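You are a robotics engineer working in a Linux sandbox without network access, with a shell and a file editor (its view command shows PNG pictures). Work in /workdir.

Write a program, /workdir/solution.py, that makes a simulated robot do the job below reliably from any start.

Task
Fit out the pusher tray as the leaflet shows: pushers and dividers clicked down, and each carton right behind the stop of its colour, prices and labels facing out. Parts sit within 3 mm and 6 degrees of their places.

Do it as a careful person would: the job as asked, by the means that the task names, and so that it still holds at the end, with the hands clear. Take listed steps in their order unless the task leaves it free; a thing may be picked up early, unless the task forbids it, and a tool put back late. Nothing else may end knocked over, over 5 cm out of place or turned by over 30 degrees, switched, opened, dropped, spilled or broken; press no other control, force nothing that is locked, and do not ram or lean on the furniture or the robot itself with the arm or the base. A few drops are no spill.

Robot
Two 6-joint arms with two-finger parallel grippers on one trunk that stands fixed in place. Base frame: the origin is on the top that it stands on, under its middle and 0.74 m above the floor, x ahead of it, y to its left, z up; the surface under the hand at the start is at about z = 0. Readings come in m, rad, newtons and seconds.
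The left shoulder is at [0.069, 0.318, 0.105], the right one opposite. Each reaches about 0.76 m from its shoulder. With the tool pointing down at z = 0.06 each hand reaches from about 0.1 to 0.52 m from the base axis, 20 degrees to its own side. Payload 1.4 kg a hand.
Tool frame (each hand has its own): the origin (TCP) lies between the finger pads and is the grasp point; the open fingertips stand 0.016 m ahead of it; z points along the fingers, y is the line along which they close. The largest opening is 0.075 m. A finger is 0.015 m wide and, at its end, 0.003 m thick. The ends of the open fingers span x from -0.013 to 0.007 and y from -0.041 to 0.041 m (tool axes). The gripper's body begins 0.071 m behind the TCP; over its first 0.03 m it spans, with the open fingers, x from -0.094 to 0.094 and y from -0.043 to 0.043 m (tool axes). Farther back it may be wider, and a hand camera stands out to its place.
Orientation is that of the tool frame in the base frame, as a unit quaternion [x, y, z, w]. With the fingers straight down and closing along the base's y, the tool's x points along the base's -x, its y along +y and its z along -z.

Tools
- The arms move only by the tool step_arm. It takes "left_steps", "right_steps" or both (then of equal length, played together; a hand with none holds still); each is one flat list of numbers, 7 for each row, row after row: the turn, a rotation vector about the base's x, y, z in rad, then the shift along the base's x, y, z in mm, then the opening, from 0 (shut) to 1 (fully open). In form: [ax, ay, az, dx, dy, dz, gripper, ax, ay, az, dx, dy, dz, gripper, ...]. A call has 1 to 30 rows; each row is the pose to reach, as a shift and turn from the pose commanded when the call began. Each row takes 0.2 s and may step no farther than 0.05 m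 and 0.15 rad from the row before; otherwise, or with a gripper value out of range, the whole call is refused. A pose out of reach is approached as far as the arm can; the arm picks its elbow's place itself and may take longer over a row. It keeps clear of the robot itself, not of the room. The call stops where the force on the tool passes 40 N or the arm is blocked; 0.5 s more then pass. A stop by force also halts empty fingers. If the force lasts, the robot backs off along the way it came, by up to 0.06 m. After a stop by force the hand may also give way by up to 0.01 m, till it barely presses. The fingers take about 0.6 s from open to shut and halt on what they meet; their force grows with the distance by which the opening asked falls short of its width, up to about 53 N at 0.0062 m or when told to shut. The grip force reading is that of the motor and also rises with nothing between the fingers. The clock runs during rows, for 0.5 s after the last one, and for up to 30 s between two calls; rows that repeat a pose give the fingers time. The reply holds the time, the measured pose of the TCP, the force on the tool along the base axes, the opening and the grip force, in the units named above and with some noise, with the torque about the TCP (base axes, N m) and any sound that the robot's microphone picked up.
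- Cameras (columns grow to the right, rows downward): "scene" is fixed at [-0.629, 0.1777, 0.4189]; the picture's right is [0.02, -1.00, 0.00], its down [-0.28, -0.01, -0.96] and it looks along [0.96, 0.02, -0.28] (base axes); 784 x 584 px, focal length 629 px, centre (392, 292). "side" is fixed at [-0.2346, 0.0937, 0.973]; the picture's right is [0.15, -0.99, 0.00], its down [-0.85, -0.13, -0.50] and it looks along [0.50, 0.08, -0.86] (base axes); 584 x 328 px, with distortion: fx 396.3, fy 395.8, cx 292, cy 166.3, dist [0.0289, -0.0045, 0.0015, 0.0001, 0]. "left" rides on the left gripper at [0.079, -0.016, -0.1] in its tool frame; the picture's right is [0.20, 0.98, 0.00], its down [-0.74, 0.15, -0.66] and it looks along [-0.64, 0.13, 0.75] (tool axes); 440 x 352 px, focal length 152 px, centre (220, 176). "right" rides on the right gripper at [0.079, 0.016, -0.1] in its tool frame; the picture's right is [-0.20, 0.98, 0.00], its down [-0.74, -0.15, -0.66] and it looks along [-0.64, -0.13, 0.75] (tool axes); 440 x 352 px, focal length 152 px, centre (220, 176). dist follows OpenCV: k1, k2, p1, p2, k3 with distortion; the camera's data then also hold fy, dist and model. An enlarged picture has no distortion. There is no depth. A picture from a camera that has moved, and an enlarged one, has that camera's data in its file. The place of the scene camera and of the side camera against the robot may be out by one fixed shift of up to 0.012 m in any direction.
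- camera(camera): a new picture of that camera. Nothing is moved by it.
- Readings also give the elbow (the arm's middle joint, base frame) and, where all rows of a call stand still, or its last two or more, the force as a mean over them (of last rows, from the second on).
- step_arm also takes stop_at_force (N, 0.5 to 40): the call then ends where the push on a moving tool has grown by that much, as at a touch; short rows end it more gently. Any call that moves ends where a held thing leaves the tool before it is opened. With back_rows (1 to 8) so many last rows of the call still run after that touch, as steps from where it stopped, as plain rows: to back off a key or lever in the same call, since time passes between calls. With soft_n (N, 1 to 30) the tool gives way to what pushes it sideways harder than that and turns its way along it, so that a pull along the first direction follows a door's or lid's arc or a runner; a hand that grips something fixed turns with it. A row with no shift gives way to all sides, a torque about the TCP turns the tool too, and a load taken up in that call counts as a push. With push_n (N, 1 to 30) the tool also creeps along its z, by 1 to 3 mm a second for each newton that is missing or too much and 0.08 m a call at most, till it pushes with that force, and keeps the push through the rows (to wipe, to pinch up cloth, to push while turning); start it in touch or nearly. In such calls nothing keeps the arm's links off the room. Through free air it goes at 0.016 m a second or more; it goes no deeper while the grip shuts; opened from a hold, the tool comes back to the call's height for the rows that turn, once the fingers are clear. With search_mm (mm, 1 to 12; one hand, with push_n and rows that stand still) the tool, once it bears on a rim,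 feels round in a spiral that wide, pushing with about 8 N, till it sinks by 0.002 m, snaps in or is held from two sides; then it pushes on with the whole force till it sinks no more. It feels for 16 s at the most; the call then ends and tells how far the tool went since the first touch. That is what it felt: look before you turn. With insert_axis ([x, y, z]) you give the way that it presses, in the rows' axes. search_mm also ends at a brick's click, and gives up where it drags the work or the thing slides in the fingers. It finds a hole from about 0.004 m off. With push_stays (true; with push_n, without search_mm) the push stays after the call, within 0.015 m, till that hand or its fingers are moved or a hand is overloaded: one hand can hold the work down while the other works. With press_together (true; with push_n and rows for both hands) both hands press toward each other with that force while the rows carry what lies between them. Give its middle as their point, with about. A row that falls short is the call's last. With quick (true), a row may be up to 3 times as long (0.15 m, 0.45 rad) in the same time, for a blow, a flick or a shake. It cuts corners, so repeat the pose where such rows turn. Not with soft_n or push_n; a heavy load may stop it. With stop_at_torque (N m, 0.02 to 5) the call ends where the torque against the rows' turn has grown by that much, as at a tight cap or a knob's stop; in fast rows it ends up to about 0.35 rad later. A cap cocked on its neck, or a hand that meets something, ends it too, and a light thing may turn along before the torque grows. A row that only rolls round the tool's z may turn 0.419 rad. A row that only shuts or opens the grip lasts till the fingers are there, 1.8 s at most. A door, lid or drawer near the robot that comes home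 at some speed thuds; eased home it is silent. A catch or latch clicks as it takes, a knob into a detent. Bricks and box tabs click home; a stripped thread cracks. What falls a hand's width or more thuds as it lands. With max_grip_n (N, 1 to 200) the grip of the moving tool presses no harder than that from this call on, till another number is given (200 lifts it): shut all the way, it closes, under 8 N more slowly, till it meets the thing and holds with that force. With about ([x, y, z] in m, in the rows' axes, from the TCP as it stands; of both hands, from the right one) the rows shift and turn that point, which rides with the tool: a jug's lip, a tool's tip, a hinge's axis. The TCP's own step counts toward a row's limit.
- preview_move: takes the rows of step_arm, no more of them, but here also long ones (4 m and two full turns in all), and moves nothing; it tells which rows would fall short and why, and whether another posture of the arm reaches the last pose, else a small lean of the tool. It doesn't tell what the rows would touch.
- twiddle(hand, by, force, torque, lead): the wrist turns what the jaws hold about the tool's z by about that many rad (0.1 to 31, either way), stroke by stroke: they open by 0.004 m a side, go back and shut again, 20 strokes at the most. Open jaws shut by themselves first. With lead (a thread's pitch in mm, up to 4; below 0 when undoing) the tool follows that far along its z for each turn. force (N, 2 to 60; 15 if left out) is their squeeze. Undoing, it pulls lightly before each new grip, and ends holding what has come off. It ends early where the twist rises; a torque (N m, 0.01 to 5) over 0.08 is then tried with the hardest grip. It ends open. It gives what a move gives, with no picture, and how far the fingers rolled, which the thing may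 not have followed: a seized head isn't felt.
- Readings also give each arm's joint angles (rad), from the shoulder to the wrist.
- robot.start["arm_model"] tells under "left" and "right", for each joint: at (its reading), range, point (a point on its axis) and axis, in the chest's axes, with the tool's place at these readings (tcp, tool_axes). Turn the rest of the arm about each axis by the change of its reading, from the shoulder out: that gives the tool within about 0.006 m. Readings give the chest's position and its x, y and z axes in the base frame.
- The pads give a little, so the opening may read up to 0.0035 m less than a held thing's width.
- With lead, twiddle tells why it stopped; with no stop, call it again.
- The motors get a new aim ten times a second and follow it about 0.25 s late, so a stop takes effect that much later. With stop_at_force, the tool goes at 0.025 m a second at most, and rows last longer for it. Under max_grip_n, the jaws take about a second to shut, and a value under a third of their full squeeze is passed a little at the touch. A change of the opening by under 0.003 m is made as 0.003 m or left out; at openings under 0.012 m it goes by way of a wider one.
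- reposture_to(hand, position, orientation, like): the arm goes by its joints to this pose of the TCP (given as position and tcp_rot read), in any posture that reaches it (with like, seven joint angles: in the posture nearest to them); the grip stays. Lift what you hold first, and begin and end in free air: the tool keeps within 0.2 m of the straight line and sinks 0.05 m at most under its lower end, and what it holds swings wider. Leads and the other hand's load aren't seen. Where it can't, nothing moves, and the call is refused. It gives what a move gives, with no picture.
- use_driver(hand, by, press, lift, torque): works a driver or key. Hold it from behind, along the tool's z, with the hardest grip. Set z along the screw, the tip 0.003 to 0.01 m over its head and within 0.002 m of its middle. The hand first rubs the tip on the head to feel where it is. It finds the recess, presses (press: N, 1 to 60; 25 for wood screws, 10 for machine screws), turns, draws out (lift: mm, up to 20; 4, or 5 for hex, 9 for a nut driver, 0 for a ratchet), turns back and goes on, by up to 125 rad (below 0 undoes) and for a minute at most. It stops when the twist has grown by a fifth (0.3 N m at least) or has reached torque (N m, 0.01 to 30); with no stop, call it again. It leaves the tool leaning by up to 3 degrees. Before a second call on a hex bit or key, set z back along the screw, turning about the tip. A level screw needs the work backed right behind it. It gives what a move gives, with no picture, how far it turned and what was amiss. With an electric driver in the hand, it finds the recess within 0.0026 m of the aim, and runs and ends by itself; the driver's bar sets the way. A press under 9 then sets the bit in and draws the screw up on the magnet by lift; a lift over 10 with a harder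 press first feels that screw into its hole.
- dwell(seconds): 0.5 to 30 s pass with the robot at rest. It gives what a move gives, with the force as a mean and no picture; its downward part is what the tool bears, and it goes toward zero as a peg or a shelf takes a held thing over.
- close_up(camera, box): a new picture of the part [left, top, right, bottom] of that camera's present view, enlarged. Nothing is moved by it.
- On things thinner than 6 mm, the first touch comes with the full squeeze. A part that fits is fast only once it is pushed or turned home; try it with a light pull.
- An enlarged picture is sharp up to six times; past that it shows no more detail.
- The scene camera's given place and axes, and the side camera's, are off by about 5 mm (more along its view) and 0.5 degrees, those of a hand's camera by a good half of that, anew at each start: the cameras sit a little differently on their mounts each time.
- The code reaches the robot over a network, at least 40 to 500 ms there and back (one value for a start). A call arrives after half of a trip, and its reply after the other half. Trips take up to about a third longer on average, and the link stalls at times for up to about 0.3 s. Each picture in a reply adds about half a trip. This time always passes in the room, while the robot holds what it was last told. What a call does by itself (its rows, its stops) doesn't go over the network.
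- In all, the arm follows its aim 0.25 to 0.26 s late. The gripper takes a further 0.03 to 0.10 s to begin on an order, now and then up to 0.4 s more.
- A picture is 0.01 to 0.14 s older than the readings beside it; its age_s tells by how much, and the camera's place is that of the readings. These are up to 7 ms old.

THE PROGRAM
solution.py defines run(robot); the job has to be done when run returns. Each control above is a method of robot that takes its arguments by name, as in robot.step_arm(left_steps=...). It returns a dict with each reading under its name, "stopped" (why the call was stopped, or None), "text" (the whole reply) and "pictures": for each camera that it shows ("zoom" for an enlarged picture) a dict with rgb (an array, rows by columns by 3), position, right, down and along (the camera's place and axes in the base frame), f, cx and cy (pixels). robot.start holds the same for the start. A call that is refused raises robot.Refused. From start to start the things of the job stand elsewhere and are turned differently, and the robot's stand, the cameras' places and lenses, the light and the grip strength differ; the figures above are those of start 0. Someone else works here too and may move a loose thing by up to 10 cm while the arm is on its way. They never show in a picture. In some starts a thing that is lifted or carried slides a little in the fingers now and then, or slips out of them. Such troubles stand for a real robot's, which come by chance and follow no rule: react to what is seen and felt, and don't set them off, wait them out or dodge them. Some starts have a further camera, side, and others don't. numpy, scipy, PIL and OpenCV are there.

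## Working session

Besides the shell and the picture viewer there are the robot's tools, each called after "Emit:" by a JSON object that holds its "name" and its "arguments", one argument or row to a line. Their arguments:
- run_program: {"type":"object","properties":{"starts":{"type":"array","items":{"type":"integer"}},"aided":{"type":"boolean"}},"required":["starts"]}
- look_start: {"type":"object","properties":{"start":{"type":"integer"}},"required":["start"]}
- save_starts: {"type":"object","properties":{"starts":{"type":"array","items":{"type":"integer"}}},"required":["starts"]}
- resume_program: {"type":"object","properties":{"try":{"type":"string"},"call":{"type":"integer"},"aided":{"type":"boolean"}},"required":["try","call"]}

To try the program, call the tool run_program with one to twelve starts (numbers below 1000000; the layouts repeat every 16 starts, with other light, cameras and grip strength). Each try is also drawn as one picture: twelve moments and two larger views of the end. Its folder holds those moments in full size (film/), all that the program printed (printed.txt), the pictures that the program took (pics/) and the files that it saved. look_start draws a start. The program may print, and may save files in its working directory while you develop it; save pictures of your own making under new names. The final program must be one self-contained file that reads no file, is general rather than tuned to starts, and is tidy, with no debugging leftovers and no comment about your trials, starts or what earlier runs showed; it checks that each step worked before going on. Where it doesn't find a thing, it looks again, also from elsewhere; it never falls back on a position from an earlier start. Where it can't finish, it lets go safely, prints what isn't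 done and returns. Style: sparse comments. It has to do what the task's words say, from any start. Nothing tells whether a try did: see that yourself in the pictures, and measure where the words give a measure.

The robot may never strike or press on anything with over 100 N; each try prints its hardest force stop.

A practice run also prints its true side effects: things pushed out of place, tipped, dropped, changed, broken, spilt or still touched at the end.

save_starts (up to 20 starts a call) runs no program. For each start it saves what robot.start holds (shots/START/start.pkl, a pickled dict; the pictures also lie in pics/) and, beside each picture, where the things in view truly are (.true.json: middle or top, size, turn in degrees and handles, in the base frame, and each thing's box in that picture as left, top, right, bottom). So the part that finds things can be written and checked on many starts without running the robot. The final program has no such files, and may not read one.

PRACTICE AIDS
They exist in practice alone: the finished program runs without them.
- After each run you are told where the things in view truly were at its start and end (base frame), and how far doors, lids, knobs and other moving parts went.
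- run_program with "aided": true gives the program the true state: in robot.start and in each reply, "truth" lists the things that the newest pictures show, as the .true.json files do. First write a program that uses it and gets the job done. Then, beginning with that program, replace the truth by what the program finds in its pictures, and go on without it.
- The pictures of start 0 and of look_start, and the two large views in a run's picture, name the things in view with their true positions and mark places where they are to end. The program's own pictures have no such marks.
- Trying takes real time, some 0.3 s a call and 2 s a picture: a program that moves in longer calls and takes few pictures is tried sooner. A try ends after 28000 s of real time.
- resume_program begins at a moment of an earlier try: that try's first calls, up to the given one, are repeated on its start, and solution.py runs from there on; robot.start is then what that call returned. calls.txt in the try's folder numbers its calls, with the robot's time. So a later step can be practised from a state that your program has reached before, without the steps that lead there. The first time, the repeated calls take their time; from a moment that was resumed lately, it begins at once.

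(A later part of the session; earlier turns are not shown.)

```bash
cd /workdir; cat src/52_survey.py src/55_plan.py
```

```text
# ---------------------------------------------------------------- finding the things

def best_fit(views, shape, starts, prior, reach):
    """The best of several fits in the first view, refined in all; prior gives the belief for each start."""
    T = max((Fit(views[:1], shape, S, prior(S), np.geomspace(reach, 1, 5), 9) for S in starts), key=lambda fit: fit.score).T
    return Fit(views, shape, T, prior(T), (2.5, 2, 1.5, 1, 0.7))


class Survey(World):
    """Finds the things and keeps track of them with the hand cameras."""

    def __init__(self, robot):
        super().__init__(robot)
        self.lookouts = {arm: lookouts(arm) for arm in self.arms}
        self.sightings = []

    def shoot(self, arm):
        return Shot(arm, self.other(arm), self.robot.camera(camera=arm.side)['pictures'][arm.side])

    def outlook(self, arm, P, need, earlier):
        """The free posture, unlike the earlier ones, that best shows the points; and how well it shows each."""
        Q, space = self.lookouts[arm], self.space(arm)
        C = arm.camera(Q)
        worth = sharpness(C, P)
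        bias = np.exp(-0.06 * np.abs(Q - arm.q) @ (2, 1, 1, 1, 1, 0.5))
        for q in earlier:
            bias *= 1 - np.exp(-np.sum((C - arm.camera(q))[:, :3, 3] ** 2, 1) / 0.16 ** 2 - np.sum((Q - q) ** 2, 1) / 1.6 ** 2)
        gain, best = bias * (worth @ need), (0, None, None)
        for i in np.argsort(-gain)[:200]:
            if gain[i] > 1.1 * best[0] and space.clearance(Q[i, None], arm.gap)[0] > 0.022:
                to = P - C[i, :3, 3]
                depth = cast(space.obstacles + arm.body(Q[i], arm.gap), C[i, :3, 3], unit(to))[0]
                shown = worth[i] * (depth > np.linalg.norm(to, axis=1) - 0.025)
                if bias[i] * (shown @ need) > best[0]:
                    best = bias[i] * (shown @ need), Q[i], shown
        return best[1:]

    def tour(self, arm, P, most, enough=0.0, earlier=()):
        """Yields shots of the points from several sides, until they have been seen well enough."""
        self.park(self.other(arm))
        self.ascend(arm)
        need, earlier = np.ones(len(P)), list(earlier)
        for _ in range(most):
            q, shown = self.outlook(arm, P, need / need.mean(), earlier)
            if q is None or need.mean() < enough:
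                return
            earlier.append(q)
            try:
                self.travel(arm, q, None if arm.load else OPEN)
            except NoWay:
                continue
            need *= 1 - 0.6 * shown
            yield self.shoot(arm)

    def scan(self, P, most):
        """Shots of a part of the table, each arm taking the points nearer to it."""
        far, shots = cdist(P, [arm.foot for arm in self.arms]), []
        for k in (1, 0):
            mine = (far.argmin(1) == k) & (far.min(1) > 0.1)
            for shot in self.tour(self.arms[k], P[mine], most, 0.1) if mine.sum() > 2 else ():
                for u in (0.25, 0.75):
                    shot.enlarge(shot.wide.size * (u, 0.25), shot.wide.size / 2)
                shots.append(shot)
        return shots

    def inspect(self, P, count, earlier=()):
        """Close shots of one thing."""
        shots = []
        for arm in sorted(self.arms, key=lambda arm: np.linalg.norm(arm.foot - P.mean(0)) + bool(arm.load)):
            for shot in self.tour(arm, P, count - len(shots), earlier=[s.q for s in earlier if s.arm is arm]):
                shot.enlarge_on(P)
                shots.append(shot)
            if len(shots) == count:
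                break
        return shots

    def rise(self):
        for arm in self.arms:
            T = arm.tool()
            lifted = arm.joints(frame((*T[:2, 3], max(T[2, 3], 0.165)), T[:3, :3]))
            lifted[3] = min(lifted[3], 1.5)
            arm.move([lifted, np.array([arm.q[0], -0.62, 1.95, 1.42, PI / 2, 0])])

    def lock_on(self, shot, T, spread):
        """Fits the tray in a shot whose camera may be turned by that much."""
        C, grid = shot.C, np.arange(-3, 4) * 2 * DEG
        starts = [C @ turn(a, b) @ inv(C) @ T for a in grid for b in grid if np.hypot(a, b) < spread + DEG]
        return best_fit(shot.views([]), TRAY, starts, lambda S: belief(S, 0.02, 0.01, 0.05, 0.05), 7)

    def tray_in(self, shot):
        area = np.mgrid[-0.1:0.7:0.05, -0.5:0.7:0.05].reshape(2, -1).T
        guesses = Evidence([shot], [], area).guesses(TRAY_KIND, 6)
        fits = [Fit(shot.views([])[:1], TRAY, S, belief(S, 0.03, 0.02, 0.08, 0.1), (16, 11, 8, 5, 3, 2, 1), 10)
                for T in guesses for S in (T @ turn(z=k * PI / 2) for k in range(4))]
        fits = [self.lock_on(shot, fit.T, 2 * DEG) for fit in sorted(fits, key=lambda fit: -fit.score)[:4]]
        return [fit for fit in fits if fit.seen > 70]

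    def find_tray(self):
        fits = []
        for arm, heading in itertools.product(self.arms, (0, -0.8, -0.4, 0.6, -1.3)):
            self.travel(arm, np.array([heading * np.sign(arm.foot[1]), -0.3, 1.75, 1.43, PI / 2, 0]))
            fits += self.tray_in(self.shoot(arm))
            best = max(fits, key=lambda fit: fit.score, default=None)
            log('tray?', arm.side, heading, best and (round(best.score, 2), round(best.seen), best.T[:3, 3] * 1e3))  #D
            if best and best.score > (0.6 if heading == 0 else 0.5):
                self.tray.spot = Spot(TRAY_KIND.settled(best.T))
                return arm
        raise Trouble('the tray was not found')

    def calibrate(self, arm):
        good, P = 0, place(self.tray.T, [(x, y, 0.022) for x in (-0.1, 0, 0.1) for y in (-0.09, 0.085)])
        for shot in self.tour(arm, P, 14):
            shot.enlarge_on(place(self.tray.T, TRAY.corners * 1.1))
            fit = self.lock_on(shot, self.tray.T, (6, 6, 4, 2, 2, 2)[good] * DEG)
            log('tray', arm.side, round(fit.score, 2), round(fit.seen), offset(self.tray.T, fit.T) * U)  #D
            if fit.score > 0.4 and fit.seen > 100:
                good += 1
                self.sightings.append(Sighting(shot, self.tray.spot, fit))
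                adjust(self.arms, self.sightings)
                self.bounds = [(self.tray.T, WALL), (self.tray.T, LEAFLET_ZONE)]
            if good == 6:
                return
        if good < 3:
            raise Trouble(f'the {arm.side} camera does not make out the tray')

    def adopt(self, thing, match):
        self.sightings = [s for s in self.sightings if s.spot is not thing.spot]
        thing.leave(Spot(match.T))
        self.sightings += [Sighting(shot, thing.spot, fit) for shot, fit in match.fits.items()
                           if fit.score > 0.4 and thing is not self.leaflet]

    def vacant(self, kind, T):
        P = place(T, kind.shape.points)
        return all((t.shape.distance(place(inv(t.T), P)) < (3 * MM if t.kind is kind else -2 * MM)).mean() < 0.3
                   for t in self.things if t.T is not None)

    def best_match(self, kind, evidence, shots, count):
        if kind is LEAFLET_KIND:
            guesses = evidence.guesses(kind, 10, yaw_of(self.tray.T) + np.arange(-20, 21, 2.5) * DEG)
        else:
            guesses = evidence.guesses(kind, count)
        if kind in STOP_KINDS.values() and self.holder.spot:
            pockets = [self.holder.T @ shift(x, 0, 0.012) for x in POCKETS]
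            guesses.insert(0, max(pockets, key=lambda T: evidence.support(kind, T)))
        best = None
        for T in guesses:
            match = Match(kind, T, shots, self.scene(), 14 if kind is LEAFLET_KIND else 8)
            if self.vacant(kind, match.T) and (best is None or match.score > best.score):
                best = match
                if best.score > 0.64:
                    break
        return best and max(best, Match(kind, best.T, shots, self.scene(), 4), key=lambda match: match.score)

    def missing(self):
        return [t for t in self.things if t.T is None]

    def find(self, shots, P):
        """Searches the shots for the missing things, round the points. What is doubtful gets a closer look."""
        sought = self.missing()
        for attempt in range(4):
            if not self.missing() or not shots:
                break
            evidence, failed = Evidence(shots, self.scene() + self.bounds[:1], P), set()
            for thing in self.missing():
                match = thing.kind not in failed and self.best_match(thing.kind, evidence, shots, 12 + 10 * attempt)
                sure = 0.3 if thing is self.leaflet else 0.55
                if match and attempt and 0.2 < match.score < sure:
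                    closer = self.inspect(place(match.T, thing.shape.corners), 2)
                    match = Match(thing.kind, match.T, closer or shots, self.scene())
                    shots, sure = shots + closer, min(sure, 0.45)
                log('find', attempt, thing.name, match and ('%.2f' % match.score, round(match.seen), match.T[:3, 3] * 1e3, match.T[2, :3]))  #D
                if match and match.score > sure:
                    self.adopt(thing, match)
                    evidence.explain(match.T, thing.shape)
                else:
                    failed.add(thing.kind)
        adjust(self.arms, self.sightings)
        for thing in sought:
            if thing.spot:
                self.refine(thing, shots)
        adjust(self.arms, self.sightings)

    def refine(self, thing, shots):
        """Fits a found thing once more, and tells its front from its back."""
        closer, others = [], self.scene(thing)
        for _ in range(4):
            T = Match(thing.kind, thing.T, shots + closer, others, 4).T
            flip, margin = facing(thing.kind, T, shots + closer, others) if thing.kind.marks else (np.eye(4), 9)
            log('refine', thing.name, offset(thing.T, T) * U, round(margin, 1))  #D
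            if margin > 3.5:
                break
            closer += self.inspect(place(T, thing.shape.corners), 2, closer)
        self.adopt(thing, Match(thing.kind, T @ flip, shots + closer, others, 3))

    def area(self):
        """Points over the part of the table that the things may stand on."""
        grid = np.mgrid[-0.46:0.55:0.05, -0.27:0.36:0.05, 0.03:0.04].reshape(3, -1).T
        return place(self.bounds[0][0], grid)

    def unhidden(self, P):
        T, shape = self.bounds[1]
        return P[shape.distance(place(inv(T), P)) > -0.03]

    def survey(self):
        self.rise()
        first = self.find_tray()
        self.bounds = [(self.tray.T, WALL), (self.tray.T, LEAFLET_ZONE)]
        for arm in (first, self.other(first)):
            self.calibrate(arm)
        self.find(self.scan(self.unhidden(self.area()), 12), self.area())
        if self.leaflet.spot:
            self.bounds[1] = self.leaflet.T, LEAFLET_BULK
        known = self.scene(self.leaflet) + [(frame(arm.foot), ARM_FOOT) for arm in self.arms]
        self.table = ConvexHull(np.vstack([place(T, shape.corners)[:, :2] for T, shape in known]))
        self.floor = 0.0

    def review(self, shots, things):
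        """Forgets those of the things that the shots should show and don't. Tells whether there were any."""
        gone = []
        for thing in things:
            match = Match(thing.kind, thing.T, shots, self.scene(thing), 6, 2)
            log('   review', thing.name, '%.2f' % match.score, round(match.seen), '%.1f' % (1e3 * thing.kind.distance(thing.T, match.T)))  #D
            if match.seen > 40 and (match.score < 0.25 or match.score > 0.5 and thing.kind.distance(thing.T, match.T) > 0.014):
                gone.append(thing)
        for thing in gone:
            thing.leave(None)
        return bool(gone)

    def loose(self, P=None, reach=0.0):
        """The things that rest outside the tray; all, or those near the points."""
        return [t for t in self.things[2:] if t.spot and not t.seat
                and (P is None or t.shape.distance(place(inv(t.T), P)).min() < reach)]

    def seek(self):
        """Looks for the missing things round where they last were, then farther and farther."""
        for reach in (0.13, 0.26, 2.0):
            lost = [t for t in self.missing() if t is not self.leaflet]
            if not lost:
                return
            P = self.area()
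            if all(t.last is not None for t in lost):
                P = P[cdist(P[:, :2], [place(t.last, t.shape.middle)[:2] for t in lost]).min(1) < reach]
            shots = self.scan(self.unhidden(P), 3 + len(P) // 25) if len(P) else []
            if shots:
                self.review(shots, self.loose(P, 0.03))
                self.find(shots, P)


# ---------------------------------------------------------------- choosing grasps

class Seat:
    """A place in the tray, the offsets by which a part comes in, and how far below it the hand may aim (mm)."""

    def __init__(self, kind, at, entry, push):
        self.kind, self.at, self.push = kind, shift(*np.array(at) * MM), push * MM
        self.entry = [shift(*np.array(e) * MM) for e in entry]

    @staticmethod
    def posture(arm, S, E, G):
        X = S @ E
        return arm.leaning(X @ G, X[:3, 3]) if E[2, 3] > 0.03 else arm.joints(X @ G)


def stages():
    walls, lanes = lane_places()
    return [[Seat(PUSHER_KIND, (x, 0, FLOOR), [(0, 0, 20)], 6) for x in lanes],
            [Seat(DIVIDER_KIND, (x, 0, FLOOR), [(aside, 0, 82), (aside / 3, 0, 20)], 38)
             for x, aside in zip(walls, (-5, 2, 2, 0))],
            [Seat(STOP_KINDS[c], (x, -90.7, FLOOR), [(0, 0, 23)], 14) for x, c in zip(lanes, LANES)],
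            [Seat(CARTON_KINDS[c], (x, -73, 22.3), [(0, 42, 54), (0, 42, 8), (0, 9, 5)], 0) for x, c in zip(lanes, LANES)]]


STAGES = stages()
DONE, ONWARD = -2, -1


def levelled(T, gap, skew=0.0):
    """Tool poses set to close level (or at a skew) and raised off the table; and whether that took but little."""
    y = unit(T[..., :3, 1] * (1, 1, 0) + (1e-6, 0, 0))
    x = unit(np.cross(y, T[..., :3, 2]) + (0, 1e-6, 0))
    if skew:
        axis = np.cross(y, UP)
        x, y = (v * np.cos(skew) + np.cross(axis, v) * np.sin(skew)
                + axis * (axis * v).sum(-1, keepdims=True) * (1 - np.cos(skew)) for v in (x, y))
    L = T.copy()
    L[..., :3, :3] = np.stack([x, y, np.cross(x, y)], -1)
    L = shifted(L, 8 * MM * (T - L)[..., :3, 2])
    lift = np.maximum(0, -carried(L, np.array([(-0.011, 0, 0.016), (0.007, 0, 0.016)]))[..., 2].min(-1))
    L = shifted(L, lift[..., None] * UP)
    return L, (np.abs(T[..., 2, 1]) < 0.25) & (lift < 7 * MM) & (L[..., 2, 2] < -0.2) & (lowest(fingers(L, gap)) > -0.5 * MM)


def widened(opening, skew):
    return np.minimum(OPEN, opening + 0.028 * abs(skew))


def strain(arm, Q):
    """What the first of the postures costs, with all of them within the joints' range."""
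    margin = slack(Q)
    tool = forward(Q[0])[3][..., 2, :3]
    cost = 2 * (1 - margin[0] / 0.25).clip(0) ** 2 + (1 - margin.min(0) / 0.06).clip(0)
    cost += 0.8 * (1 + tool[..., 2]) + 1.5 * (tool @ arm.mount[:3, 2] + 0.7).clip(0)
    return np.where(margin.min(0) > 0.02, cost, np.inf)


class Planner:
    """Finds the cheapest chain of grasps that takes a thing to a goal, by way of the table or from hand to hand.

    A hold is an arm with a grasp. The goals are seats, or poses on the table."""

    def __init__(self, world, thing, goals):
        self.world, self.thing, self.goals = world, thing, goals
        self.grasps = thing.kind.grasps + ([thing.grasp] if thing.arm else [])
        self.G, self.opening, self.parting, self.extra = (
            np.array([getattr(g, name) for g in self.grasps]) for name in ('G', 'opening', 'parting', 'cost'))
        self.holds = list(itertools.product(world.arms, self.grasps))
        self.spaces = {arm: world.space(arm, thing, parked=True) for arm in world.arms}
        self.checked = set()

    def tightness(self, arm, Q, gap, cost, least, ample):
        """Adds to the costs for postures that come close to something."""
        i = np.flatnonzero(np.isfinite(cost))
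        if len(i):
            clear = self.spaces[arm].clearance(Q[:, i].reshape(-1, 6), np.tile(gap[i], len(Q)), True)
            clear = clear.reshape(len(Q), -1).min(0)
            cost[i] += np.where(clear > least, 4 * (1 - clear / ample).clip(0) ** 2, np.inf)
        return cost

    def on_table(self, arm, X, skew=0.0, k=slice(None)):
        T, fine = levelled(X @ self.G[k], widened(self.opening[k], skew), skew)
        high = shifted(T, 0.07 * UP)
        Q = np.array([arm.joints(T), arm.joints(shifted(T, 0.03 * UP)), arm.leaning(high, high[..., :3, 3])])
        return Q, np.where(fine, strain(arm, Q) + self.extra[k], np.inf)

    def in_air(self, arm, X, k=slice(None)):
        Q = np.array([arm.joints(X @ self.G[k] @ shift(z=-back)) for back in (0, 0.03, 0.07)])
        margin = slack(Q).min(0)
        cost = 2 * (1 - margin / 0.3).clip(0) ** 2 + 0.5 * (1 + (X @ self.G[k])[..., 2, 2])
        return Q, np.where(margin > 0.08, cost + self.extra[k], np.inf)

    def table_cost(self, arm, X, skew=0.0):
        Q, cost = self.on_table(arm, X, skew)
        return self.tightness(arm, Q, widened(self.opening, skew), cost + abs(skew) * 4, 2 * MM, 15 * MM)

    @cached_property
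    def picks(self):
        """What it costs to pick the thing up with each hold, and the skew for it. A standing divider gives way."""
        X = self.thing.T
        skews = np.array([0, -12, 12, -24, 24, -36, 36] if self.thing.kind is DIVIDER_KIND and X[2, 2] > 0.9 else [0]) * DEG
        cost = np.array([np.concatenate([self.table_cost(arm, X, skew) for arm in self.world.arms]) for skew in skews])
        cost[:, [hold in self.thing.banned for hold in self.holds]] = np.inf
        return cost.min(0), skews[cost.argmin(0)]

    def seat_cost(self, arm, S, seat, flip):
        G = flip @ self.G
        Q = np.array([seat.posture(arm, S, E, G) for E in [np.eye(4), *seat.entry, shift(z=0.04)]])
        cost = np.where(levelled(S @ G, self.parting)[1], strain(arm, Q) + self.extra, np.inf)
        return self.tightness(arm, Q, self.parting, cost, 0.5 * MM, 8 * MM)

    @cached_property
    def ends(self):
        """The ways to finish as (goal, the thing's pose there), and what each costs with each hold."""
        kind, ends, costs = self.thing.kind, [], []
        for goal in self.goals:
            for F in kind.flips[:2 if kind is DIVIDER_KIND else 1]:
                seat = isinstance(goal, Seat)
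                X = self.world.tray.T @ goal.at if seat else goal
                ends.append((goal, X @ F))
                costs.append(np.concatenate([self.seat_cost(arm, X, goal, F) if seat else self.table_cost(arm, X @ F)
                                             for arm in self.world.arms]))
        return ends, np.array(costs)

    @cached_property
    def stations(self):
        """Poses for a change of grasp, whether each is in the air, and what each costs with each hold."""
        world, rng = self.world, np.random.default_rng(len(self.thing.banned))
        spots = world.free_spots(self.thing, 300) if self.thing.kind not in STOP_KINDS.values() else np.zeros((0, 4, 4))
        P = rng.uniform((0.14, -0.15, 0.17), (0.42, 0.2, 0.34), (3000, 3))
        P = P[np.min([shape.distance(place(inv(T), P)) for T, shape in world.fixtures()], axis=0) > 0.12][:1200]
        air = np.array([frame(p, R) for p, R in zip(P, Rotation.random(len(P), rng).as_matrix())])
        air = air @ frame(-self.thing.shape.middle)
        cost = [np.vstack([way(arm, X)[1] + toll for way, poses, toll in ((self.on_table, spots, 1.5), (self.in_air, air, 3))
                           for X in np.array_split(poses[:, None], 24)]) for arm in world.arms]
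        return np.concatenate([spots, air]), np.arange(len(cost[0])) >= len(spots), np.hstack(cost)

    def fellows(self, n):
        """The holds that can take the thing from hold n in the air."""
        arm, grasp = self.holds[n]
        other = self.world.other(arm)
        if arm not in grasp.mates:
            count, hand = len(self.thing.kind.grasps), arm.hand(grasp.G, grasp.parting)
            grasp.mates[arm] = room(other.hand(self.G[:count], self.opening[:count]), hand, 3) > 7 * MM
        mates = np.append(grasp.mates[arm], False)[:len(self.grasps)]
        return np.concatenate([mates & (a is other) for a in self.world.arms])

    def posture(self, s, n):
        X, aloft, _ = self.stations
        arm, grasp = self.holds[n]
        return (self.in_air if aloft[s] else self.on_table)(arm, X[s], k=n % len(self.grasps))[0], grasp.opening

    def works(self, s, n, m):
        """Checks a change from hold n to hold m; what fails is struck from the costs."""
        _, aloft, cost = self.stations
        for k in (n, m):
            if (s, k) not in self.checked and cost[s, k] < np.inf:
                self.checked.add((s, k))
                if self.spaces[self.holds[k][0]].clearance(*self.posture(s, k), True).min() < 0.016:
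                    cost[s, k] = np.inf
            if cost[s, k] == np.inf:
                return False
        for j, k in ((n, m), (m, n)) if aloft[s] else ():
            (Q, gap), other = self.posture(s, k), self.holds[k][0]
            if Space(self.holds[j][0], other.body(Q[0], gap)).clearance(*self.posture(s, j)).min() < 4 * MM:
                cost[s, m] = np.inf
                return False
        return True

    def search(self, most=np.inf):
        """The plan's cost and its steps as (arm, grasp, pose at which it ends, how), or None."""
        thing, (ends, finish) = self.thing, self.ends
        if thing.arm:
            begin = np.array([0 if hold == (thing.arm, thing.grasp) else np.inf for hold in self.holds])
        else:
            begin = self.picks[0]
        last = finish.min(0)
        guess = np.minimum(last, last.min() + 3)
        heap = sorted((c + guess[n], c, n, -1, -1) for n, c in enumerate(begin) if c + guess[n] < np.inf)
        reached, checks = {}, 0

        def offer(n, targets):
            _, aloft, cost = self.stations
            s = np.flatnonzero(cost[:, n] < np.inf)
            total = cost[s, n, None] + cost[np.ix_(s, targets)]
            total[np.ix_(aloft[s], ~self.fellows(n)[targets])] = np.inf
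            for k in np.flatnonzero(total.min(0, initial=np.inf) < np.inf):
                c = reached[n][0] + total[:, k].min()
                heapq.heappush(heap, (c + guess[targets[k]], c, targets[k], n, s[total[:, k].argmin()]))

        while heap and heap[0][0] < most and checks < 600:
            _, c, m, n, s = heapq.heappop(heap)
            if m == DONE:
                goal, X = ends[finish[:, n].argmin()]
                steps = [(*self.holds[n], X, goal)]
                while reached[n][1] >= 0:
                    _, n, s = reached[n]
                    steps.insert(0, (*self.holds[n], self.stations[0][s], 'air' if self.stations[1][s] else 'table'))
                return c, steps, 0.0 if thing.arm else self.picks[1][n]
            if m == ONWARD:
                offer(n, [k for k in range(len(self.holds)) if k not in reached])
            elif m not in reached:
                checks += n >= 0
                if n >= 0 and not self.works(s, n, m):
                    offer(n, [m])
                    continue
                reached[m] = c, n, s
                heapq.heappush(heap, (c + last[m], c + last[m], DONE, m, -1))
                heapq.heappush(heap, (c + last.min() + 3, c, ONWARD, m, -1))
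        return None
```

```bash
cd /workdir; cat src/60_job.py
```

```text
# ---------------------------------------------------------------- handling the parts

POKES = np.array([turn(z=yaw * DEG) @ turn(y=tilt * DEG) @ turn(z=roll * DEG) @ turn(x=PI) @ shift(0.002, 0, -0.016)
                  for yaw in range(0, 360, 30) for tilt in (0, 15, 30, 45) for roll in (0, 90, 180, 270)])
LEEWAY = np.array([3.2 * MM, 2.5 * MM, 4.5 * MM, 4.5 * DEG, 4.5 * DEG, 4.5 * DEG])


def nearby(T, step, heights=(0,)):
    return [shift(x, y, z) @ T for x, y in itertools.product((0, -step, step), repeat=2) for z in heights]


class Hands(Survey):
    """The single steps: pick up, put down, hand over, fit in and press home."""

    def look_at(self, arm, thing):
        shot = self.shoot(arm)
        shot.enlarge_on(place(thing.T, thing.shape.corners))
        return shot

    def confirm(self, thing, shot):
        """Where the shot has a resting thing, for the hand that took it."""
        fit = best_fit(shot.views(self.scene(thing)), thing.shape, nearby(thing.T, 5 * MM),
                       lambda S: belief(S, 0.006, 0.002, 0.012, 0.06), 5)
        log('   confirm', thing.name, '%.2f' % fit.score, round(fit.seen), offset(thing.T, fit.T) * U)  #D
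        keep('confirm', shot, fit)  #D
        if fit.score < 0.4:
            thing.leave(None)
            raise Trouble(f'the {thing.name} is not where it was')
        if self.review([shot], [t for t in self.loose(thing.T[None, :3, 3], 0.15) if t is not thing]):
            raise Trouble(f'something near the {thing.name} has moved')
        return fit

    def check_grip(self, thing, shot):
        """Fits a held thing, which may have slid between the pads."""
        arm, grasp = thing.arm, thing.grasp
        if not arm.holds(grasp):
            raise Trouble(f'the {thing.name} has slipped out')
        H, views = arm.tool(shot.q), shot.views(self.scene(thing))

        def prior(T):
            A = adjoint(inv(H) @ T)
            return T, A.T @ np.diag(np.array([0.003, 0.0015, 0.003, 0.012, 0.04, 0.012]) ** -2) @ A

        fit = Fit(views, thing.shape, H @ thing.grip, prior(H @ thing.grip), (3.5, 2.5, 2, 1.5, 1, 0.7))
        if fit.score < max(0.55, thing.match - 0.12):
            starts = [H @ shift(x * MM, 0, z * MM) @ turn(y=a * DEG) @ thing.grip
                      for x in (-7, 0, 7) for z in (-6, 0, 6, 12) for a in (-14, -7, 0, 7, 14)]
            fit = max(fit, best_fit(views, thing.shape, starts, prior, 5), key=lambda f: f.score + 0.08 * (f is fit))
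        log('   grip', '%.2f' % fit.score, round(fit.seen), offset(inv(thing.grip), inv(fit.T) @ H) * U, 'gap %.1f' % (arm.gap * 1e3))  #D
        keep('grip', shot, fit)  #D
        thing.match, thing.grip = fit.score, inv(H) @ fit.T
        thing.grasp = Grasp(inv(thing.grip), grasp.width, grasp.squeeze, 0.0)

    def shut(self, arm, grasp, thing):
        arm.send([arm.aim] * 4, 0.0, grasp.squeeze)
        log('   shut gap %.1f' % (arm.gap * 1e3), arm.force)  #D
        if not arm.holds(grasp):
            arm.part(grasp.opening)
            raise Trouble(f'the {arm.side} hand did not get hold of the {thing.name}')

    def withdraw(self, arm, opening):
        """Lets go and rises clear."""
        arm.part(opening)
        arm.creep(shift(z=0.03) @ arm.tool(), stride=0.003)

    def pick(self, thing, arm, grasp, skew):
        thing.banned.append((arm, grasp))
        opening = widened(grasp.opening, skew)
        self.descend(arm, shift(z=0.07) @ levelled(thing.T @ grasp.G, opening, skew)[0], opening)
        shot = self.look_at(arm, thing)
        fit = self.confirm(thing, shot)
        self.sightings.append(Sighting(shot, thing.spot, fit))
        X = fit.T @ grasp.G
        T = levelled(X, opening, skew)[0]
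        arm.settle(shift(z=0.03) @ T, 2.5 * MM)
        arm.creep_to(T)
        self.shut(arm, grasp, thing)
        raised = (arm.tool() - X)[2, 3] * (not skew)
        thing.take(arm, grasp, inv(shift(z=raised) @ X) @ fit.T)
        thing.banned, thing.match = [], 0.0
        arm.creep(shift(z=0.022) @ arm.tool(), stride=0.002)
        self.ascend(arm)
        self.check_grip(thing, self.shoot(arm))

    def put(self, thing, X):
        arm = thing.arm
        self.descend(arm, shift(z=0.05) @ X @ inv(thing.grip))
        self.check_grip(thing, self.shoot(arm))
        T = X @ inv(thing.grip)
        arm.settle(shift(z=0.02) @ T, 2.5 * MM)
        arm.creep_to(shift(z=0.004) @ T)
        arm.creep(shift(z=-0.004) @ T, arm.aim - arm.q)
        opening = thing.grasp.opening
        thing.leave(Spot(thing.kind.settled(thing.T)))
        self.withdraw(arm, opening)
        self.ascend(arm)

    def hand_over(self, thing, X, taker, grasp):
        giver = thing.arm
        self.park(taker)
        thing.banned.append((taker, grasp))
        self.travel(giver, giver.joints(X @ inv(thing.grip)))
        giver.settle(X @ inv(thing.grip), 3 * MM)
        self.check_grip(thing, self.shoot(giver))
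        self.travel(taker, taker.joints(thing.T @ grasp.G @ shift(z=-0.07)), grasp.opening)
        shot = self.look_at(taker, thing)
        fit = best_fit(shot.views(self.scene(thing)), thing.shape, nearby(thing.T, 6 * MM, (-6 * MM, 0, 6 * MM)),
                       lambda S: belief(S, 0.006, 0.006, 0.025, 0.025), 5)
        log('   offered', '%.2f' % fit.score, round(fit.seen), offset(thing.T, fit.T) * U)  #D
        keep('offered', shot, fit)  #D
        T = (fit.T if fit.score > 0.35 else thing.T) @ grasp.G
        taker.settle(T @ shift(z=-0.035), 2.5 * MM)
        taker.creep_to(T)
        self.shut(taker, grasp, thing)
        opening = thing.grasp.opening
        thing.take(taker, grasp, inv(grasp.G))
        thing.banned, thing.match = [], 0.0
        giver.part(opening)
        giver.creep(giver.tool() @ shift(z=-0.07), stride=0.004)
        self.check_grip(thing, self.shoot(taker))
        self.travel(giver, self.rest_posture(giver))

    def sight(self, arm, seat):
        """A shot of a seat, and the tray as fitted to it."""
        shot, T = self.shoot(arm), self.tray.T
        long = seat.kind.shape.radius > 0.08
        for P in place(inv(shot.C) @ T @ seat.at, [(0, -0.085, 0.01), (0, 0.085, 0.01)] if long else [(0, 0, 0.025)]):
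            if shot.wide.shows(P, 10) and shot.wide.pixel(P)[1] < 0.68 * shot.wide.size[1]:
                shot.enlarge(shot.wide.pixel(P), shot.wide.size / (3 if long else 2.5))
        if arm.load:
            self.check_grip(arm.load, shot)
        views = shot.views(self.scene(self.tray))
        fit = best_fit(views, TRAY, nearby(T, 3 * MM), lambda S: belief(S, 0.004, 0.003, 0.01, 0.01), 3.5)
        log('   tray', '%.2f' % fit.score, round(fit.seen), offset(T, fit.T) * U)  #D
        keep('tray', shot, fit)  #D
        if fit.score < 0.3:
            raise Trouble('the tray is not made out')
        return shot, fit

    def fit_in(self, thing, seat, X):
        arm, S = thing.arm, self.tray.T @ seat.at
        flip = inv(S) @ X

        def over(E):
            return arm.tool(seat.posture(arm, S, E, flip @ inv(thing.grip)))

        self.descend(arm, over(shift(z=0.02) @ seat.entry[0]))
        S = self.sight(arm, seat)[1].T @ seat.at
        for k, E in enumerate(seat.entry):
            if k:
                arm.creep_to(over(E))
            if k < 2:
                arm.settle(over(E))
                S = self.sight(arm, seat)[1].T @ seat.at
                if apart(over(E), arm.tool())[0] > 1.0 * MM:
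                    arm.settle(over(E))
        arm.snapped = False
        for attempt in range(4):
            if self.push_in(arm, seat, over(np.eye(4))):
                break
            arm.creep_to(over(seat.entry[-1]), 3 * MM)
            arm.settle(over(seat.entry[-1]))
            S = self.sight(arm, seat)[1].T @ seat.at
            arm.settle(over(seat.entry[-1]), 0.8 * MM)
        else:
            raise Trouble(f'the {thing.name} does not go in')
        opening = thing.grasp.parting
        thing.leave(self.tray.spot, seat)
        self.withdraw(arm, opening)
        arm.move(self.ladder(arm, arm.tool(arm.aim), arm.gap)[:3])
        if thing.kind is PUSHER_KIND and not arm.snapped:
            self.press(thing, arm)
        else:
            self.check_seat(thing, *self.sight(arm, seat))
            self.ascend(arm)

    def push_in(self, arm, seat, T):
        """Lowers the held part into its seat. False if it lands on a rim, or a divider fails to snap."""
        if not seat.push:
            arm.creep_to(shift(z=0.002) @ T, 1.0 * MM)
            arm.creep(shift(z=-0.003) @ T, arm.aim - arm.q)
            return True
        arm.creep_to(shift(z=seat.entry[-1][2, 3] - 0.007) @ T, 1.0 * MM)
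        lead = arm.aim - arm.q
        for depth in np.arange(0.005, seat.push, 0.008):
            arm.creep(shift(z=-depth) @ T, lead)
            log('   push', depth, (arm.tool() - T)[:3, 3] * 1e3, arm.force, arm.snapped)  #D
            if arm.snapped or np.linalg.norm(arm.force) > 30:
                break
            if (arm.tool() - T)[2, 3] > 0.005:
                return False
        return arm.snapped or seat.kind is not DIVIDER_KIND

    def check_seat(self, thing, shot, tray):
        S = tray.T @ thing.seat.at
        starts = [S @ shift(0, y, z) for y, z in ((0, 0), (0.005, 0), (0.01, 0), (-0.004, 0), (0, 0.005), (0, 0.01))]
        views = shot.views(self.scene(thing))
        seated = Fit(views, thing.shape, S, belief(S, 0.002, 0.001, 0.01, 0.02), (2.5, 2, 1.5, 1, 0.7))
        fit = best_fit(views, thing.shape, starts, lambda T: belief(T, 0.003, 0.002, 0.04, 0.04), 4)
        fit = fit if fit.score > seated.score + 0.1 else seated
        off = offset(S @ frame(thing.shape.middle), fit.T @ frame(thing.shape.middle))
        log('   seated?', thing.name, '%.2f' % seated.score, '%.2f' % fit.score, round(fit.seen), offset(S, fit.T) * U)  #D
        keep('seated', shot, fit)  #D
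        if fit.seen > 25 and (fit.score < 0.3 or (np.abs(off) > LEEWAY).any()):
            thing.leave(Spot(self.tray.T @ inv(tray.T) @ fit.T) if fit.score > 0.45 else None)
            raise Trouble(f'the {thing.name} does not sit right')
        self.sightings.append(Sighting(shot, self.tray.spot, tray))

    def press(self, thing, last):
        """Presses a pusher home with shut fingertips on its track."""
        point, options = shift(0, -0.012, 0.01), []
        for arm in self.arms:
            poses = [shift(z=z) @ thing.T @ point @ POKES for z in (0, 0.014, 0.04)]
            Q = np.array([arm.joints(T) for T in poses])
            cost = strain(arm, Q) + 2 * (arm is not last) + 0.3 * np.abs(Q[0] - arm.q).sum(1)
            for i in np.argsort(cost)[:25]:
                if self.space(arm, parked=True).clearance(Q[1:, i], 0.0).min() > 0.009:
                    options.append((cost[i], arm, POKES[i]))
        seat = thing.seat
        thing.leave(Spot(thing.T))
        if not options:
            raise Trouble('no fingertip gets to the pusher')
        _, arm, poke = min(options, key=lambda option: option[0])
        self.ascend(last)
        self.descend(arm, shift(z=0.045) @ thing.T @ point @ poke, 0.0)
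        shot, tray = self.sight(arm, seat)
        thing.leave(self.tray.spot, seat)
        self.check_seat(thing, shot, tray)
        thing.leave(Spot(thing.T))
        T, arm.snapped = tray.T @ seat.at @ point @ poke, False
        arm.settle(shift(z=0.02) @ T, 2.5 * MM)
        for depth in np.arange(0.016, 0.065, 0.006):
            arm.creep(shift(z=-depth) @ T, stride=0.003)
            log('   press', depth, (arm.tool() - T)[:3, 3] * 1e3, arm.force, arm.snapped)  #D
            if arm.snapped or np.linalg.norm(arm.force) > 33:
                break
        arm.creep(shift(z=0.03) @ T, stride=0.006)
        if arm.snapped:
            thing.leave(self.tray.spot, seat)
        self.ascend(arm)
        if not arm.snapped:
            raise Trouble('the pusher has not clicked')


# ---------------------------------------------------------------- the job

class Job(Hands):
    def free(self, seats):
        return [seat for seat in seats if not any(t.seat is seat for t in self.things)]

    def hindrance(self, thing, seat, seats):
        """How hard the seats of other kinds are to get at with this one filled."""
        spot, total = thing.spot, 0.0
        thing.spot, thing.seat = self.tray.spot, seat
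        for other in seats:
            if other.kind is not thing.kind:
                later = next(t for t in self.things if t.kind is other.kind)
                total += min(Planner(self, later, [other]).ends[1].min(), 30)
        thing.spot, thing.seat = spot, None
        return total

    def cheapest(self, seats, most=np.inf):
        """The cost of the best plan for one of the seats, its thing and the seats open to that."""
        best = most, None, None
        for thing in self.things:
            goals = [seat for seat in seats if seat.kind is thing.kind]
            if goals and thing.spot and not thing.seat:
                extra = self.hindrance(thing, goals[0], seats) / 2
                plan = Planner(self, thing, goals).search(best[0] - extra)
                if plan:
                    best = plan[0] + extra, thing, goals
        return best

    def choose(self, seats):
        """The next thing to move and where to: into the tray, or out of the way of what is to go there."""
        cost, *choice = self.cheapest(seats)
        wanted = [t for t in self.loose() if any(seat.kind is t.kind for seat in seats)]
        P = np.array([t.T[:3, 3] for t in wanted] + [(self.tray.T @ seat.at)[:3, 3] for seat in seats])
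        for blocker in self.loose(P, 0.16) if cost > 8 else ():
            if blocker.kind in CARTON_KINDS.values() or blocker.kind is DIVIDER_KIND:
                spot, blocker.spot = blocker.spot, None
                relieved = self.cheapest(seats, min(cost, 30) - 3.5)
                blocker.spot = spot
                if relieved[1]:
                    spots = self.free_spots(blocker, 400)
                    away = cdist(spots[:, :3, 3], np.vstack([P, self.tray.T[:3, 3]])).min(1) > 0.22
                    spots = spots[away][np.argsort(np.linalg.norm((spots[away] - spot.T)[:, :3, 3], axis=1))[:24]]
                    plan = len(spots) and Planner(self, blocker, list(spots)).search(cost - relieved[0])
                    if plan:
                        cost, choice = relieved[0] + max(plan[0], 3.5), (blocker, list(spots))
        if not choice[0]:
            for thing in wanted:
                thing.banned = []
            raise Trouble('no way was found to fit the next part')
        return choice

    def carry(self, thing, goals):
        for _ in range(8):
            plan = Planner(self, thing, goals).search()
            if not plan:
                raise Trouble(f'no way was found for the {thing.name}')
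            _, ((arm, grasp, X, how), *rest), skew = plan
            log('STEP', thing.name, 'held' if thing.arm else thing.T[:3, 3] * 1e3, '%.1f' % plan[0], show(plan[1]), round(skew / DEG))  #D
            if not thing.arm:
                self.pick(thing, arm, grasp, skew)
            elif isinstance(how, Seat):
                return self.fit_in(thing, how, X)
            elif rest and how == 'air':
                self.hand_over(thing, X, *rest[0][:2])
            else:
                self.put(thing, X)
                if not rest:
                    return
            checkpoint(self)  #D

    def recover(self):
        for arm in self.arms:
            if arm.load:
                arm.send([arm.aim] * 3, 0.0)
                if not arm.holds(arm.load.grasp):
                    arm.load.leave(None)
            self.ascend(arm)

    def advance(self, seats):
        held = [t for t in self.things if t.arm]
        if held:
            goals = [seat for seat in seats if seat.kind is held[0].kind]
            self.carry(held[0], goals or list(self.free_spots(held[0], 30)))
        else:
            self.seek()
            self.carry(*self.choose(seats))
            adjust(self.arms, self.sightings)

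    def work(self):
        setbacks = 0
        while any(map(self.free, STAGES)) and setbacks < 20:
            checkpoint(self)  #D
            try:
                self.advance(next(filter(None, map(self.free, STAGES))))
            except Trouble as trouble:
                print(f'Trying again: {trouble}.')
                log('TROUBLE', trouble); halt(self)  #D
                setbacks += 1
                self.recover()
        for arm in self.arms:
            self.park(arm)
```

```bash
cd /workdir; ls -t dev | head -30; ls runs | tail -30; tail -60 solution.py
```

```text
t42.py
t41.py
t40.py
e3.py
e2.py
e1.py
dbg.py
t39.py
t38.py
t37.py
t36.py
t35.py
b.sh
r0.py
t31.py
t30.py
leaflets.pkl
t34.py
t33.py
t32.py
sub.py
t26.py
found31.pkl
found30.pkl
found23.pkl
found17.pkl
found28.pkl
found16.pkl
found3.pkl
found25.pkl
008_start13
009_start13
010_start13
011_start13
012_start13
013_start13
014_start10
014_start3
015_start3
016_start16
016_start17
016_start23
016_start25
016_start26
016_start28
016_start30
016_start31
017_start15
018_start32
019_start32
019_start33
019_start34
020_start33
021_start32
021_start34
021_start35
021_start38
022_start35
022_start38
022_start42
                with open('truth.jsonl', 'a') as g: print(json.dumps([CALLS[0], [{a: b for a, b in t.items() if a in ('name', 'centre', 'yaw', 'tilt')} for t in o['truth']]]), file=g)
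            return o
        return f
def singles(robot):
    D = {k: v for k, v in globals().items() if isinstance(v, (type, Kind, Shape)) and getattr(v, '__module__', '') == Kind.__module__}
    for c in LANES: D.update({'sk' + c: STOP_KINDS[c], 'ck' + c: CARTON_KINDS[c], 's' + c: STOPS[c], 'c' + c: CARTONS[c]})
    for i, st in enumerate(STAGES):
        for j, s in enumerate(st): D['seat%d%d' % (i, j)] = s
    D['robot'] = robot; return D
def dump(obj, robot, f):
    ids = {id(v): k for k, v in singles(robot).items()}
    class P(pickle.Pickler):
        def persistent_id(s, o): return 'none' if isinstance(o, Picture) else ids.get(id(o))
    P(open(f, 'wb')).dump(obj)
def undump(f, robot):
    D = {**singles(robot), 'none': None}
    class Q(pickle.Unpickler):
        def persistent_load(s, k): return D[k]
    return Q(open(f, 'rb')).load()
def checkpoint(job):
    os.makedirs('ck', exist_ok=True); L, job.lookouts = job.lookouts, None
    dump(job, job.robot, 'ck/%d.pkl' % CALLS[0]); job.lookouts = L; log('CK')
    if STOP[0](job): raise Halt()
def restore(robot, run, call):
    import glob
    job = undump(glob.glob('/workdir/runs/%s_*/ck/%d.pkl' % (run, call))[0], robot); job.lookouts = {a: lookouts(a) for a in job.arms}; CALLS[0] = call; return job
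def run(robot):
    robot = Counted(robot)
    arms = [Arm(robot, s) for s in ('left', 'right')]; rng = np.random.default_rng(int(os.getcwd()[-2:]))
    def both(paths):
        for i in range(0, len(paths[0]), 30):
            k = {}; big = False
            for a, p in zip(arms, paths):
                A, *poses = forward(np.array([a.aim, *p[i:i + 30]]))[3]
                big |= any(np.greater(apart(X, Y), (.049, .148)).any() for X, Y in zip([A] + poses, poses))
                k[a.side + '_steps'] = np.ravel([np.r_[rotv(T[:3, :3] @ A[:3, :3].T), (T - A)[:3, 3] / MM, 1] for T in poses]).tolist(); a.aim = p[i:i + 30][-1]
            o = robot.step_arm(**k, **({'quick': True} if big else {}))
            for a in arms: a.read(o)
            if o['stopped'] or 'out of reach' in o['text']: log(o['text'])
        return big, o['clock']
    def go(Q):
        n = max(len(a.steps(q)) for a, q in zip(arms, Q)); return [list(np.linspace(a.aim, q, n + 1)[1:]) for a, q in zip(arms, Q)]
    both(go([np.array([a.q[0], -0.3, 1.7, 1.3, PI / 2, 0]) for a in arms]))
    P4, P2 = [1, 1, -1, -1], [1, -1]
    V = [(22, 1.5, .6, P4), (22, 1.9, .7, P4), (12, 1.8, .8, P4), (16, 3, 1, P2), (16, 2, 1, P2), (10, 2.5, 1.5, P2), (16, 1.6, 1.6, P2)]
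    W = [(10, 1.05, 1.05, P4, 0), (10, 1.4, 1.0, P4, 0), (10, 1.6, 1.6, P2, 0), (10, 2.2, 2.2, P2, 0), (10, 1.0, 1.0, P4, .4), (10, 1.2, 1.2, P2, .4), (10, 0, 0, P2, 1.)]
    rec = []
    for r in (0.22, 0.45):
        T = [frame(a.foot + (r * np.cos(.5), np.sign(a.foot[1]) * r * np.sin(.5), .19), rotm((0, 0, np.sign(a.foot[1]) * .8)) @ rotm((0, PI - .35, 0))) for a in arms]
        Q = [a.joints(X) for a, X in zip(arms, T)]; Q2 = [a.joints(shift(z=-.01) @ X) for a, X in zip(arms, T)]
        both(go(Q))
        for rep in range(4):
            for v, (n, a0, a1, pat) in enumerate(V):
                d = rng.choice([-2.5, 2.5], 6) * DEG; size = np.linspace(a0, a1, n) * np.resize(pat, n)
                b = both([[q + d / 2] + [q + d] * 3 + [q + d / 2, q] + list(q + size[:, None] * STICTION) + [q] * 2 for q in Q])
                rec.append(('s', r, v, Q, [a.q for a in arms], b))
                w = (v + 2 * rep) % 7; n, a0, a1, pat, ff = W[w]; size = np.linspace(a0, a1, n) * np.resize(pat, n)
                b = both([list(np.linspace(q, q2, n) + size[:, None] * STICTION + ff * np.abs(STICTION) * np.tanh((q2 - q) / (.2 * DEG))) + [q2 + (ff == 1) * np.abs(STICTION) * np.tanh((q2 - q) / (.2 * DEG))] * 2 for q, q2 in zip(Q, Q2)])
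                rec.append(('c', r, w, Q2, [a.q for a in arms], b)); pickle.dump(rec, open('d.pkl', 'wb'))
                both([[q] for q in Q]) if ff == 1 else 0
```

```bash
cd /workdir; grep -h -o -E "(snap|pop|click|thud|Sound|heard)[^.]*" runs/0[12]*/log.txt | sort | uniq -c | sort -rn | head -20; grep -h "reply" runs/019*/log.txt | head -5; cat dev/t35.py | head -50
```

```text
     12 heard: snap
      1 heard: pop, pop
 414 c191    reply left [ 1.1  1.6 18.6] None heard: snap
 674 c264    reply left [-0.4  2.7 17.4] None heard: snap
 918 c338    reply left [ 0.8  1.2 16.7] None 
 921 c339    reply left [ 0.4  0.8 18.2] None heard: snap
1100 c391    reply left [-1.2  1.1 20.4] None 
__name__='x'; src=open('/workdir/dev/t30.py').read().replace('w=World(fake(s))','w=Job(fake(s))'); exec(src)
for s in map(int,sys.argv[1:]):
    w=truth_world(s); t0=time.time(); print('==',s,end='')
    for seats in STAGES:
        while w.free(seats):
            try: t,g=w.choose(w.free(seats))
            except Trouble: print('  STUCK',[x.kind.name for x in w.free(seats)],end=';'); break
            c,steps,sk=Planner(w,t,g).search(); print(' ',t.name[0]+t.name.split()[-1][0],'%.1f'%c,'skew%.0f'%(sk/DEG) if sk else '',show(steps) if c>3 and len(steps)>1 or c>5 else steps[0][0].side[0],end=';')
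            if isinstance(steps[-1][3],Seat): t.leave(w.tray.spot,steps[-1][3])
            else: t.leave(Spot(steps[-1][2])); print('MOVED',end='')
    print(' %.0fs'%(time.time()-t0),flush=True)
```

```bash
cd /workdir; cat dev/t42.py; sed -n 1,200p runs/019_start32/log.txt | grep -v -E "find|refine|review|tray\?|^.{10}tray" | cut -c1-170 | sed -n 14,75p
```

```text
exec(open('/workdir/dev/env.py').read()); np.set_printoptions(precision=2,suppress=True,linewidth=200)
def jac(q):
    T=forward(q)[3]; A=np.kron(np.eye(2),T[:3,:3])
    return A@np.array([twist(inv(T)@forward(q+d)[3]) for d in 1e-5*np.eye(6)]).T/1e-5
for d in sys.argv[1:]:
    R=np.loadtxt(d+'/rec.txt'); R=R[R[:,1]==1]
    tau=np.array([jac(r[8:14]).T@r[14:20] for r in R]); dq=R[:,2:8]-R[:,8:14]
    ok=(np.abs(dq).max(1)<.2)&(np.linalg.norm(R[:,14:17],axis=1)>float(os.environ.get('F',3)))
    print(d,ok.sum())
    for j in range(6):
        x,y=dq[ok,j],-tau[ok,j]; print('  ',j,'K %.1f'%(x@y/(x@x)),'Kinv %.1f'%(y@y/(x@y)),'corr %.2f'%np.corrcoef(x,y)[0,1],'rms dq %.2f'%(x.std()/DEG))
 296 c152 CK
 297 c152 STEP pusher [277.5 -61.5   0. ] 0.8 l[0,63,28 w25 t15] 0
 308 c156    confirm pusher 0.90 135 [ 2.6 -2.   5.2  0.3 -0.5  0.3]
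 316 c158    settle 1 [ 0.6  0.2  0.8 -0.1  0.1  0. ]
 321 c159    creep [-0.6  1.4  0.3] [-0.   0.5  0.1] lag [-0.6  1.4  0.3] [ 0.7 -1.5  1.4]
 323 c160    creep [ 0.7 -1.6  0.1] [-0.1 -0.3  0. ] lag [ 0.1 -0.2  0.4] [-0.7  0.6  0.3]
 324 c161    creep [ 0.3 -0.5 -2.3] [ 0.  -0.1 -0. ] lag [ 0.4 -0.7 -1.9] [ 1.3 -2.   0.4]
 326 c162    shut gap 25.1 [ 1.8 -3.1  0.5]
 339 c165    grip 0.75 65 [-0.3  0.8  0.9  0.4  0.3 -0.4] gap 25.1
 339 c165 CK
 339 c165 STEP pusher held 1.8 l[-1,63,25 w25 t15] 0
 349 c169    grip 0.83 190 [-0.4  0.2  1.1  0.1  0.8 -0.1] gap 25.1
 350 c169    tray 0.90 149 [ 2.2  0.3  0.4  0.4 -0.5 -0.1]
 358 c170    settle 0 [-0.1 -0.8 -0.6  0.3 -0.1  0.2]
 360 c172    grip 0.82 212 [-0.   0.   0.2 -0.   0.1 -0. ] gap 25.1
 360 c172    tray 0.91 153 [ 2.7  0.4  0.7  0.3 -0.4 -0.1]
 365 c173    creep [0.6 0.8 4.3] [ 0.1 -0.4 -0.1] lag [0.6 0.8 4.3] [-1.6  1.2  0.3]
 368 c174    creep [ 0.6 -1.6 -2.2] [ 0.1 -0.3  0. ] lag [ 1.2 -0.8  2. ] [-1.3  1.5 -0.7]
 371 c175    creep [ 0.  -1.   0.7] [-0.2  0.1  0.2] lag [ 1.2 -1.8  2.7] [-0.1  0.1 -0.4]
 378 c176    push 0.005 [-0.1  0.3  1.6] [0.1 0.4 3.4] False
 396 c186    tray 0.76 425 [ 0.4 -0.1 -0.1  0.4 -0.1  0.1]
 396 c186    seated? pusher 0.70 0.70 246 [ 1.3 -0.1  2.9 -0.8  0.5 -0.2]
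 401 c187    settle 0 [-0.4 -0.5 -0.9 -0.2 -0.2 -0.1]
 405 c188    press 0.016 [-2.5 -0.  -0.3] [ 1.3 -0.8  8.6] False
 408 c189    press 0.022 [-2.4  0.1 -0.6] [-0.4  2.2 14.3] False
 411 c190    press 0.027999999999999997 [-2.6 -0.1 -1. ] [ 2.8  0.  15.6] False
 414 c191    reply left [ 1.1  1.6 18.6] None heard: snap
 414 c191    press 0.033999999999999996 [-2.8  0.5 -1.6] [ 1.1  1.6 18.6] True
 420 c193 CK
 422 c193 STEP pusher [ 257.8 -173.8    0. ] 4.3 r[0,65,28 w25 t0]table l[0,63,28 w25 t15] 0
 433 c198    confirm pusher 0.82 103 [ 0.5 -2.1 -0.2 -0.3 -0.1  0.4]
 438 c199    settle 0 [ 0.3 -0.7  1.   0.1 -0.  -0. ]
 443 c200    creep [-2.8 -1.3  0.5] [0.6 0.3 0. ] lag [-2.8 -1.3  0.5] [0.2 0.8 0.1]
 445 c201    creep [ 0.3  0.9 -2.1] [ 0.  -0.1 -0.1] lag [-2.5 -0.4 -1.6] [-0.5 -0.3 -0.2]
 447 c202    creep [ 3.3 -0.2  0.2] [-0.5 -0.4 -0. ] lag [ 0.7 -0.5 -1.4] [-0.3  0.3 -0.8]
 450 c203    shut gap 25.3 [0.8 0.  0.4]
 463 c206    grip 0.79 58 [-1.9 -0.1  0.7 -0.4 -0.1  0.7] gap 25.3
 463 c206 CK
 464 c206 STEP pusher held 3.8 r[0,67,28 w25 t0]table l[0,63,28 w25 t15] 0
 476 c209    grip 0.77 48 [-0.1 -0.2  0.2  0.   0.1  0.1] gap 25.3
 485 c210    settle 0 [-0.9 -1.   0.   0.2 -0.3 -0.2]
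 491 c211    creep [-1.  -0.8 -2.3] [ 0.5 -0.3  0.3] lag [-1.  -0.8 -2.3] [-0.3 -0.3 -1.3]
 494 c212    creep [3.1 1.8 3.1] [-0.8  0.1 -0.1] lag [2.2 0.9 0.8] [ 1.1  2.4 -0.8]
 498 c213    creep [-1.8 -1.4 -2.6] [ 0.   0.  -0.1] lag [ 0.4 -0.5 -1.8] [ 0.  0. -1.]
 511 c218 CK
 511 c218 STEP pusher [ 138.6 -109.9    0. ] 0.8 l[0,63,28 w25 t15] 0
 524 c224    confirm pusher 0.83 146 [-0.4  0.1  7.2  0.6 -0.5 -0.3]
 529 c225    settle 0 [-0.3  1.7  0.2  0.   0.  -0.2]
 533 c226    creep [-1.7  2.1 -1.2] [-0.   0.6  0.2] lag [-1.7  2.1 -1.2] [-1.  -0.5  0.4]
 535 c227    creep [ 0.5  0.  -2.1] [ 0.1 -0.   0.1] lag [-1.2  2.1 -3.3] [ 1.3 -2.3  0.2]
 537 c228    creep [ 0.7 -0.7 -0.8] [-0.2 -0.2 -0. ] lag [-0.5  1.4 -4.1] [-0.3  2.3 -0.8]
 539 c229    shut gap 25.3 [-0.1  2.2  0.3]
 553 c232    grip 0.78 65 [-1.2  0.9  1.9 -0.2  0.4  0. ] gap 25.3
 553 c232 CK
 553 c232 STEP pusher held 1.6 l[-1,65,26 w25 t15] 0
 565 c236    grip 0.82 209 [-0.4  0.1  1.   0.1  0.6 -0.2] gap 25.3
 565 c236    tray 0.88 123 [ 2.6  0.5  0.3  0.2 -0.2 -0.2]
 590 c239    settle 2 [ 0.2 -0.3 -1.5  0.   0.  -0.1]
 592 c241    grip 0.82 211 [-0.1  0.1  0.1  0.1  0.1 -0.2] gap 25.1
 592 c241    tray 0.89 126 [ 2.7  0.6 -0.   0.1 -0.2 -0.2]
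 617 c244    settle 2 [ 0.7 -0.2 -0.5  0.1  0.2 -0. ]
 621 c245    creep [-1.   0.5  1.5] [-0.1  0.2  0. ] lag [-1.   0.5  1.5] [ 0.4 -0.3 -0.9]
```

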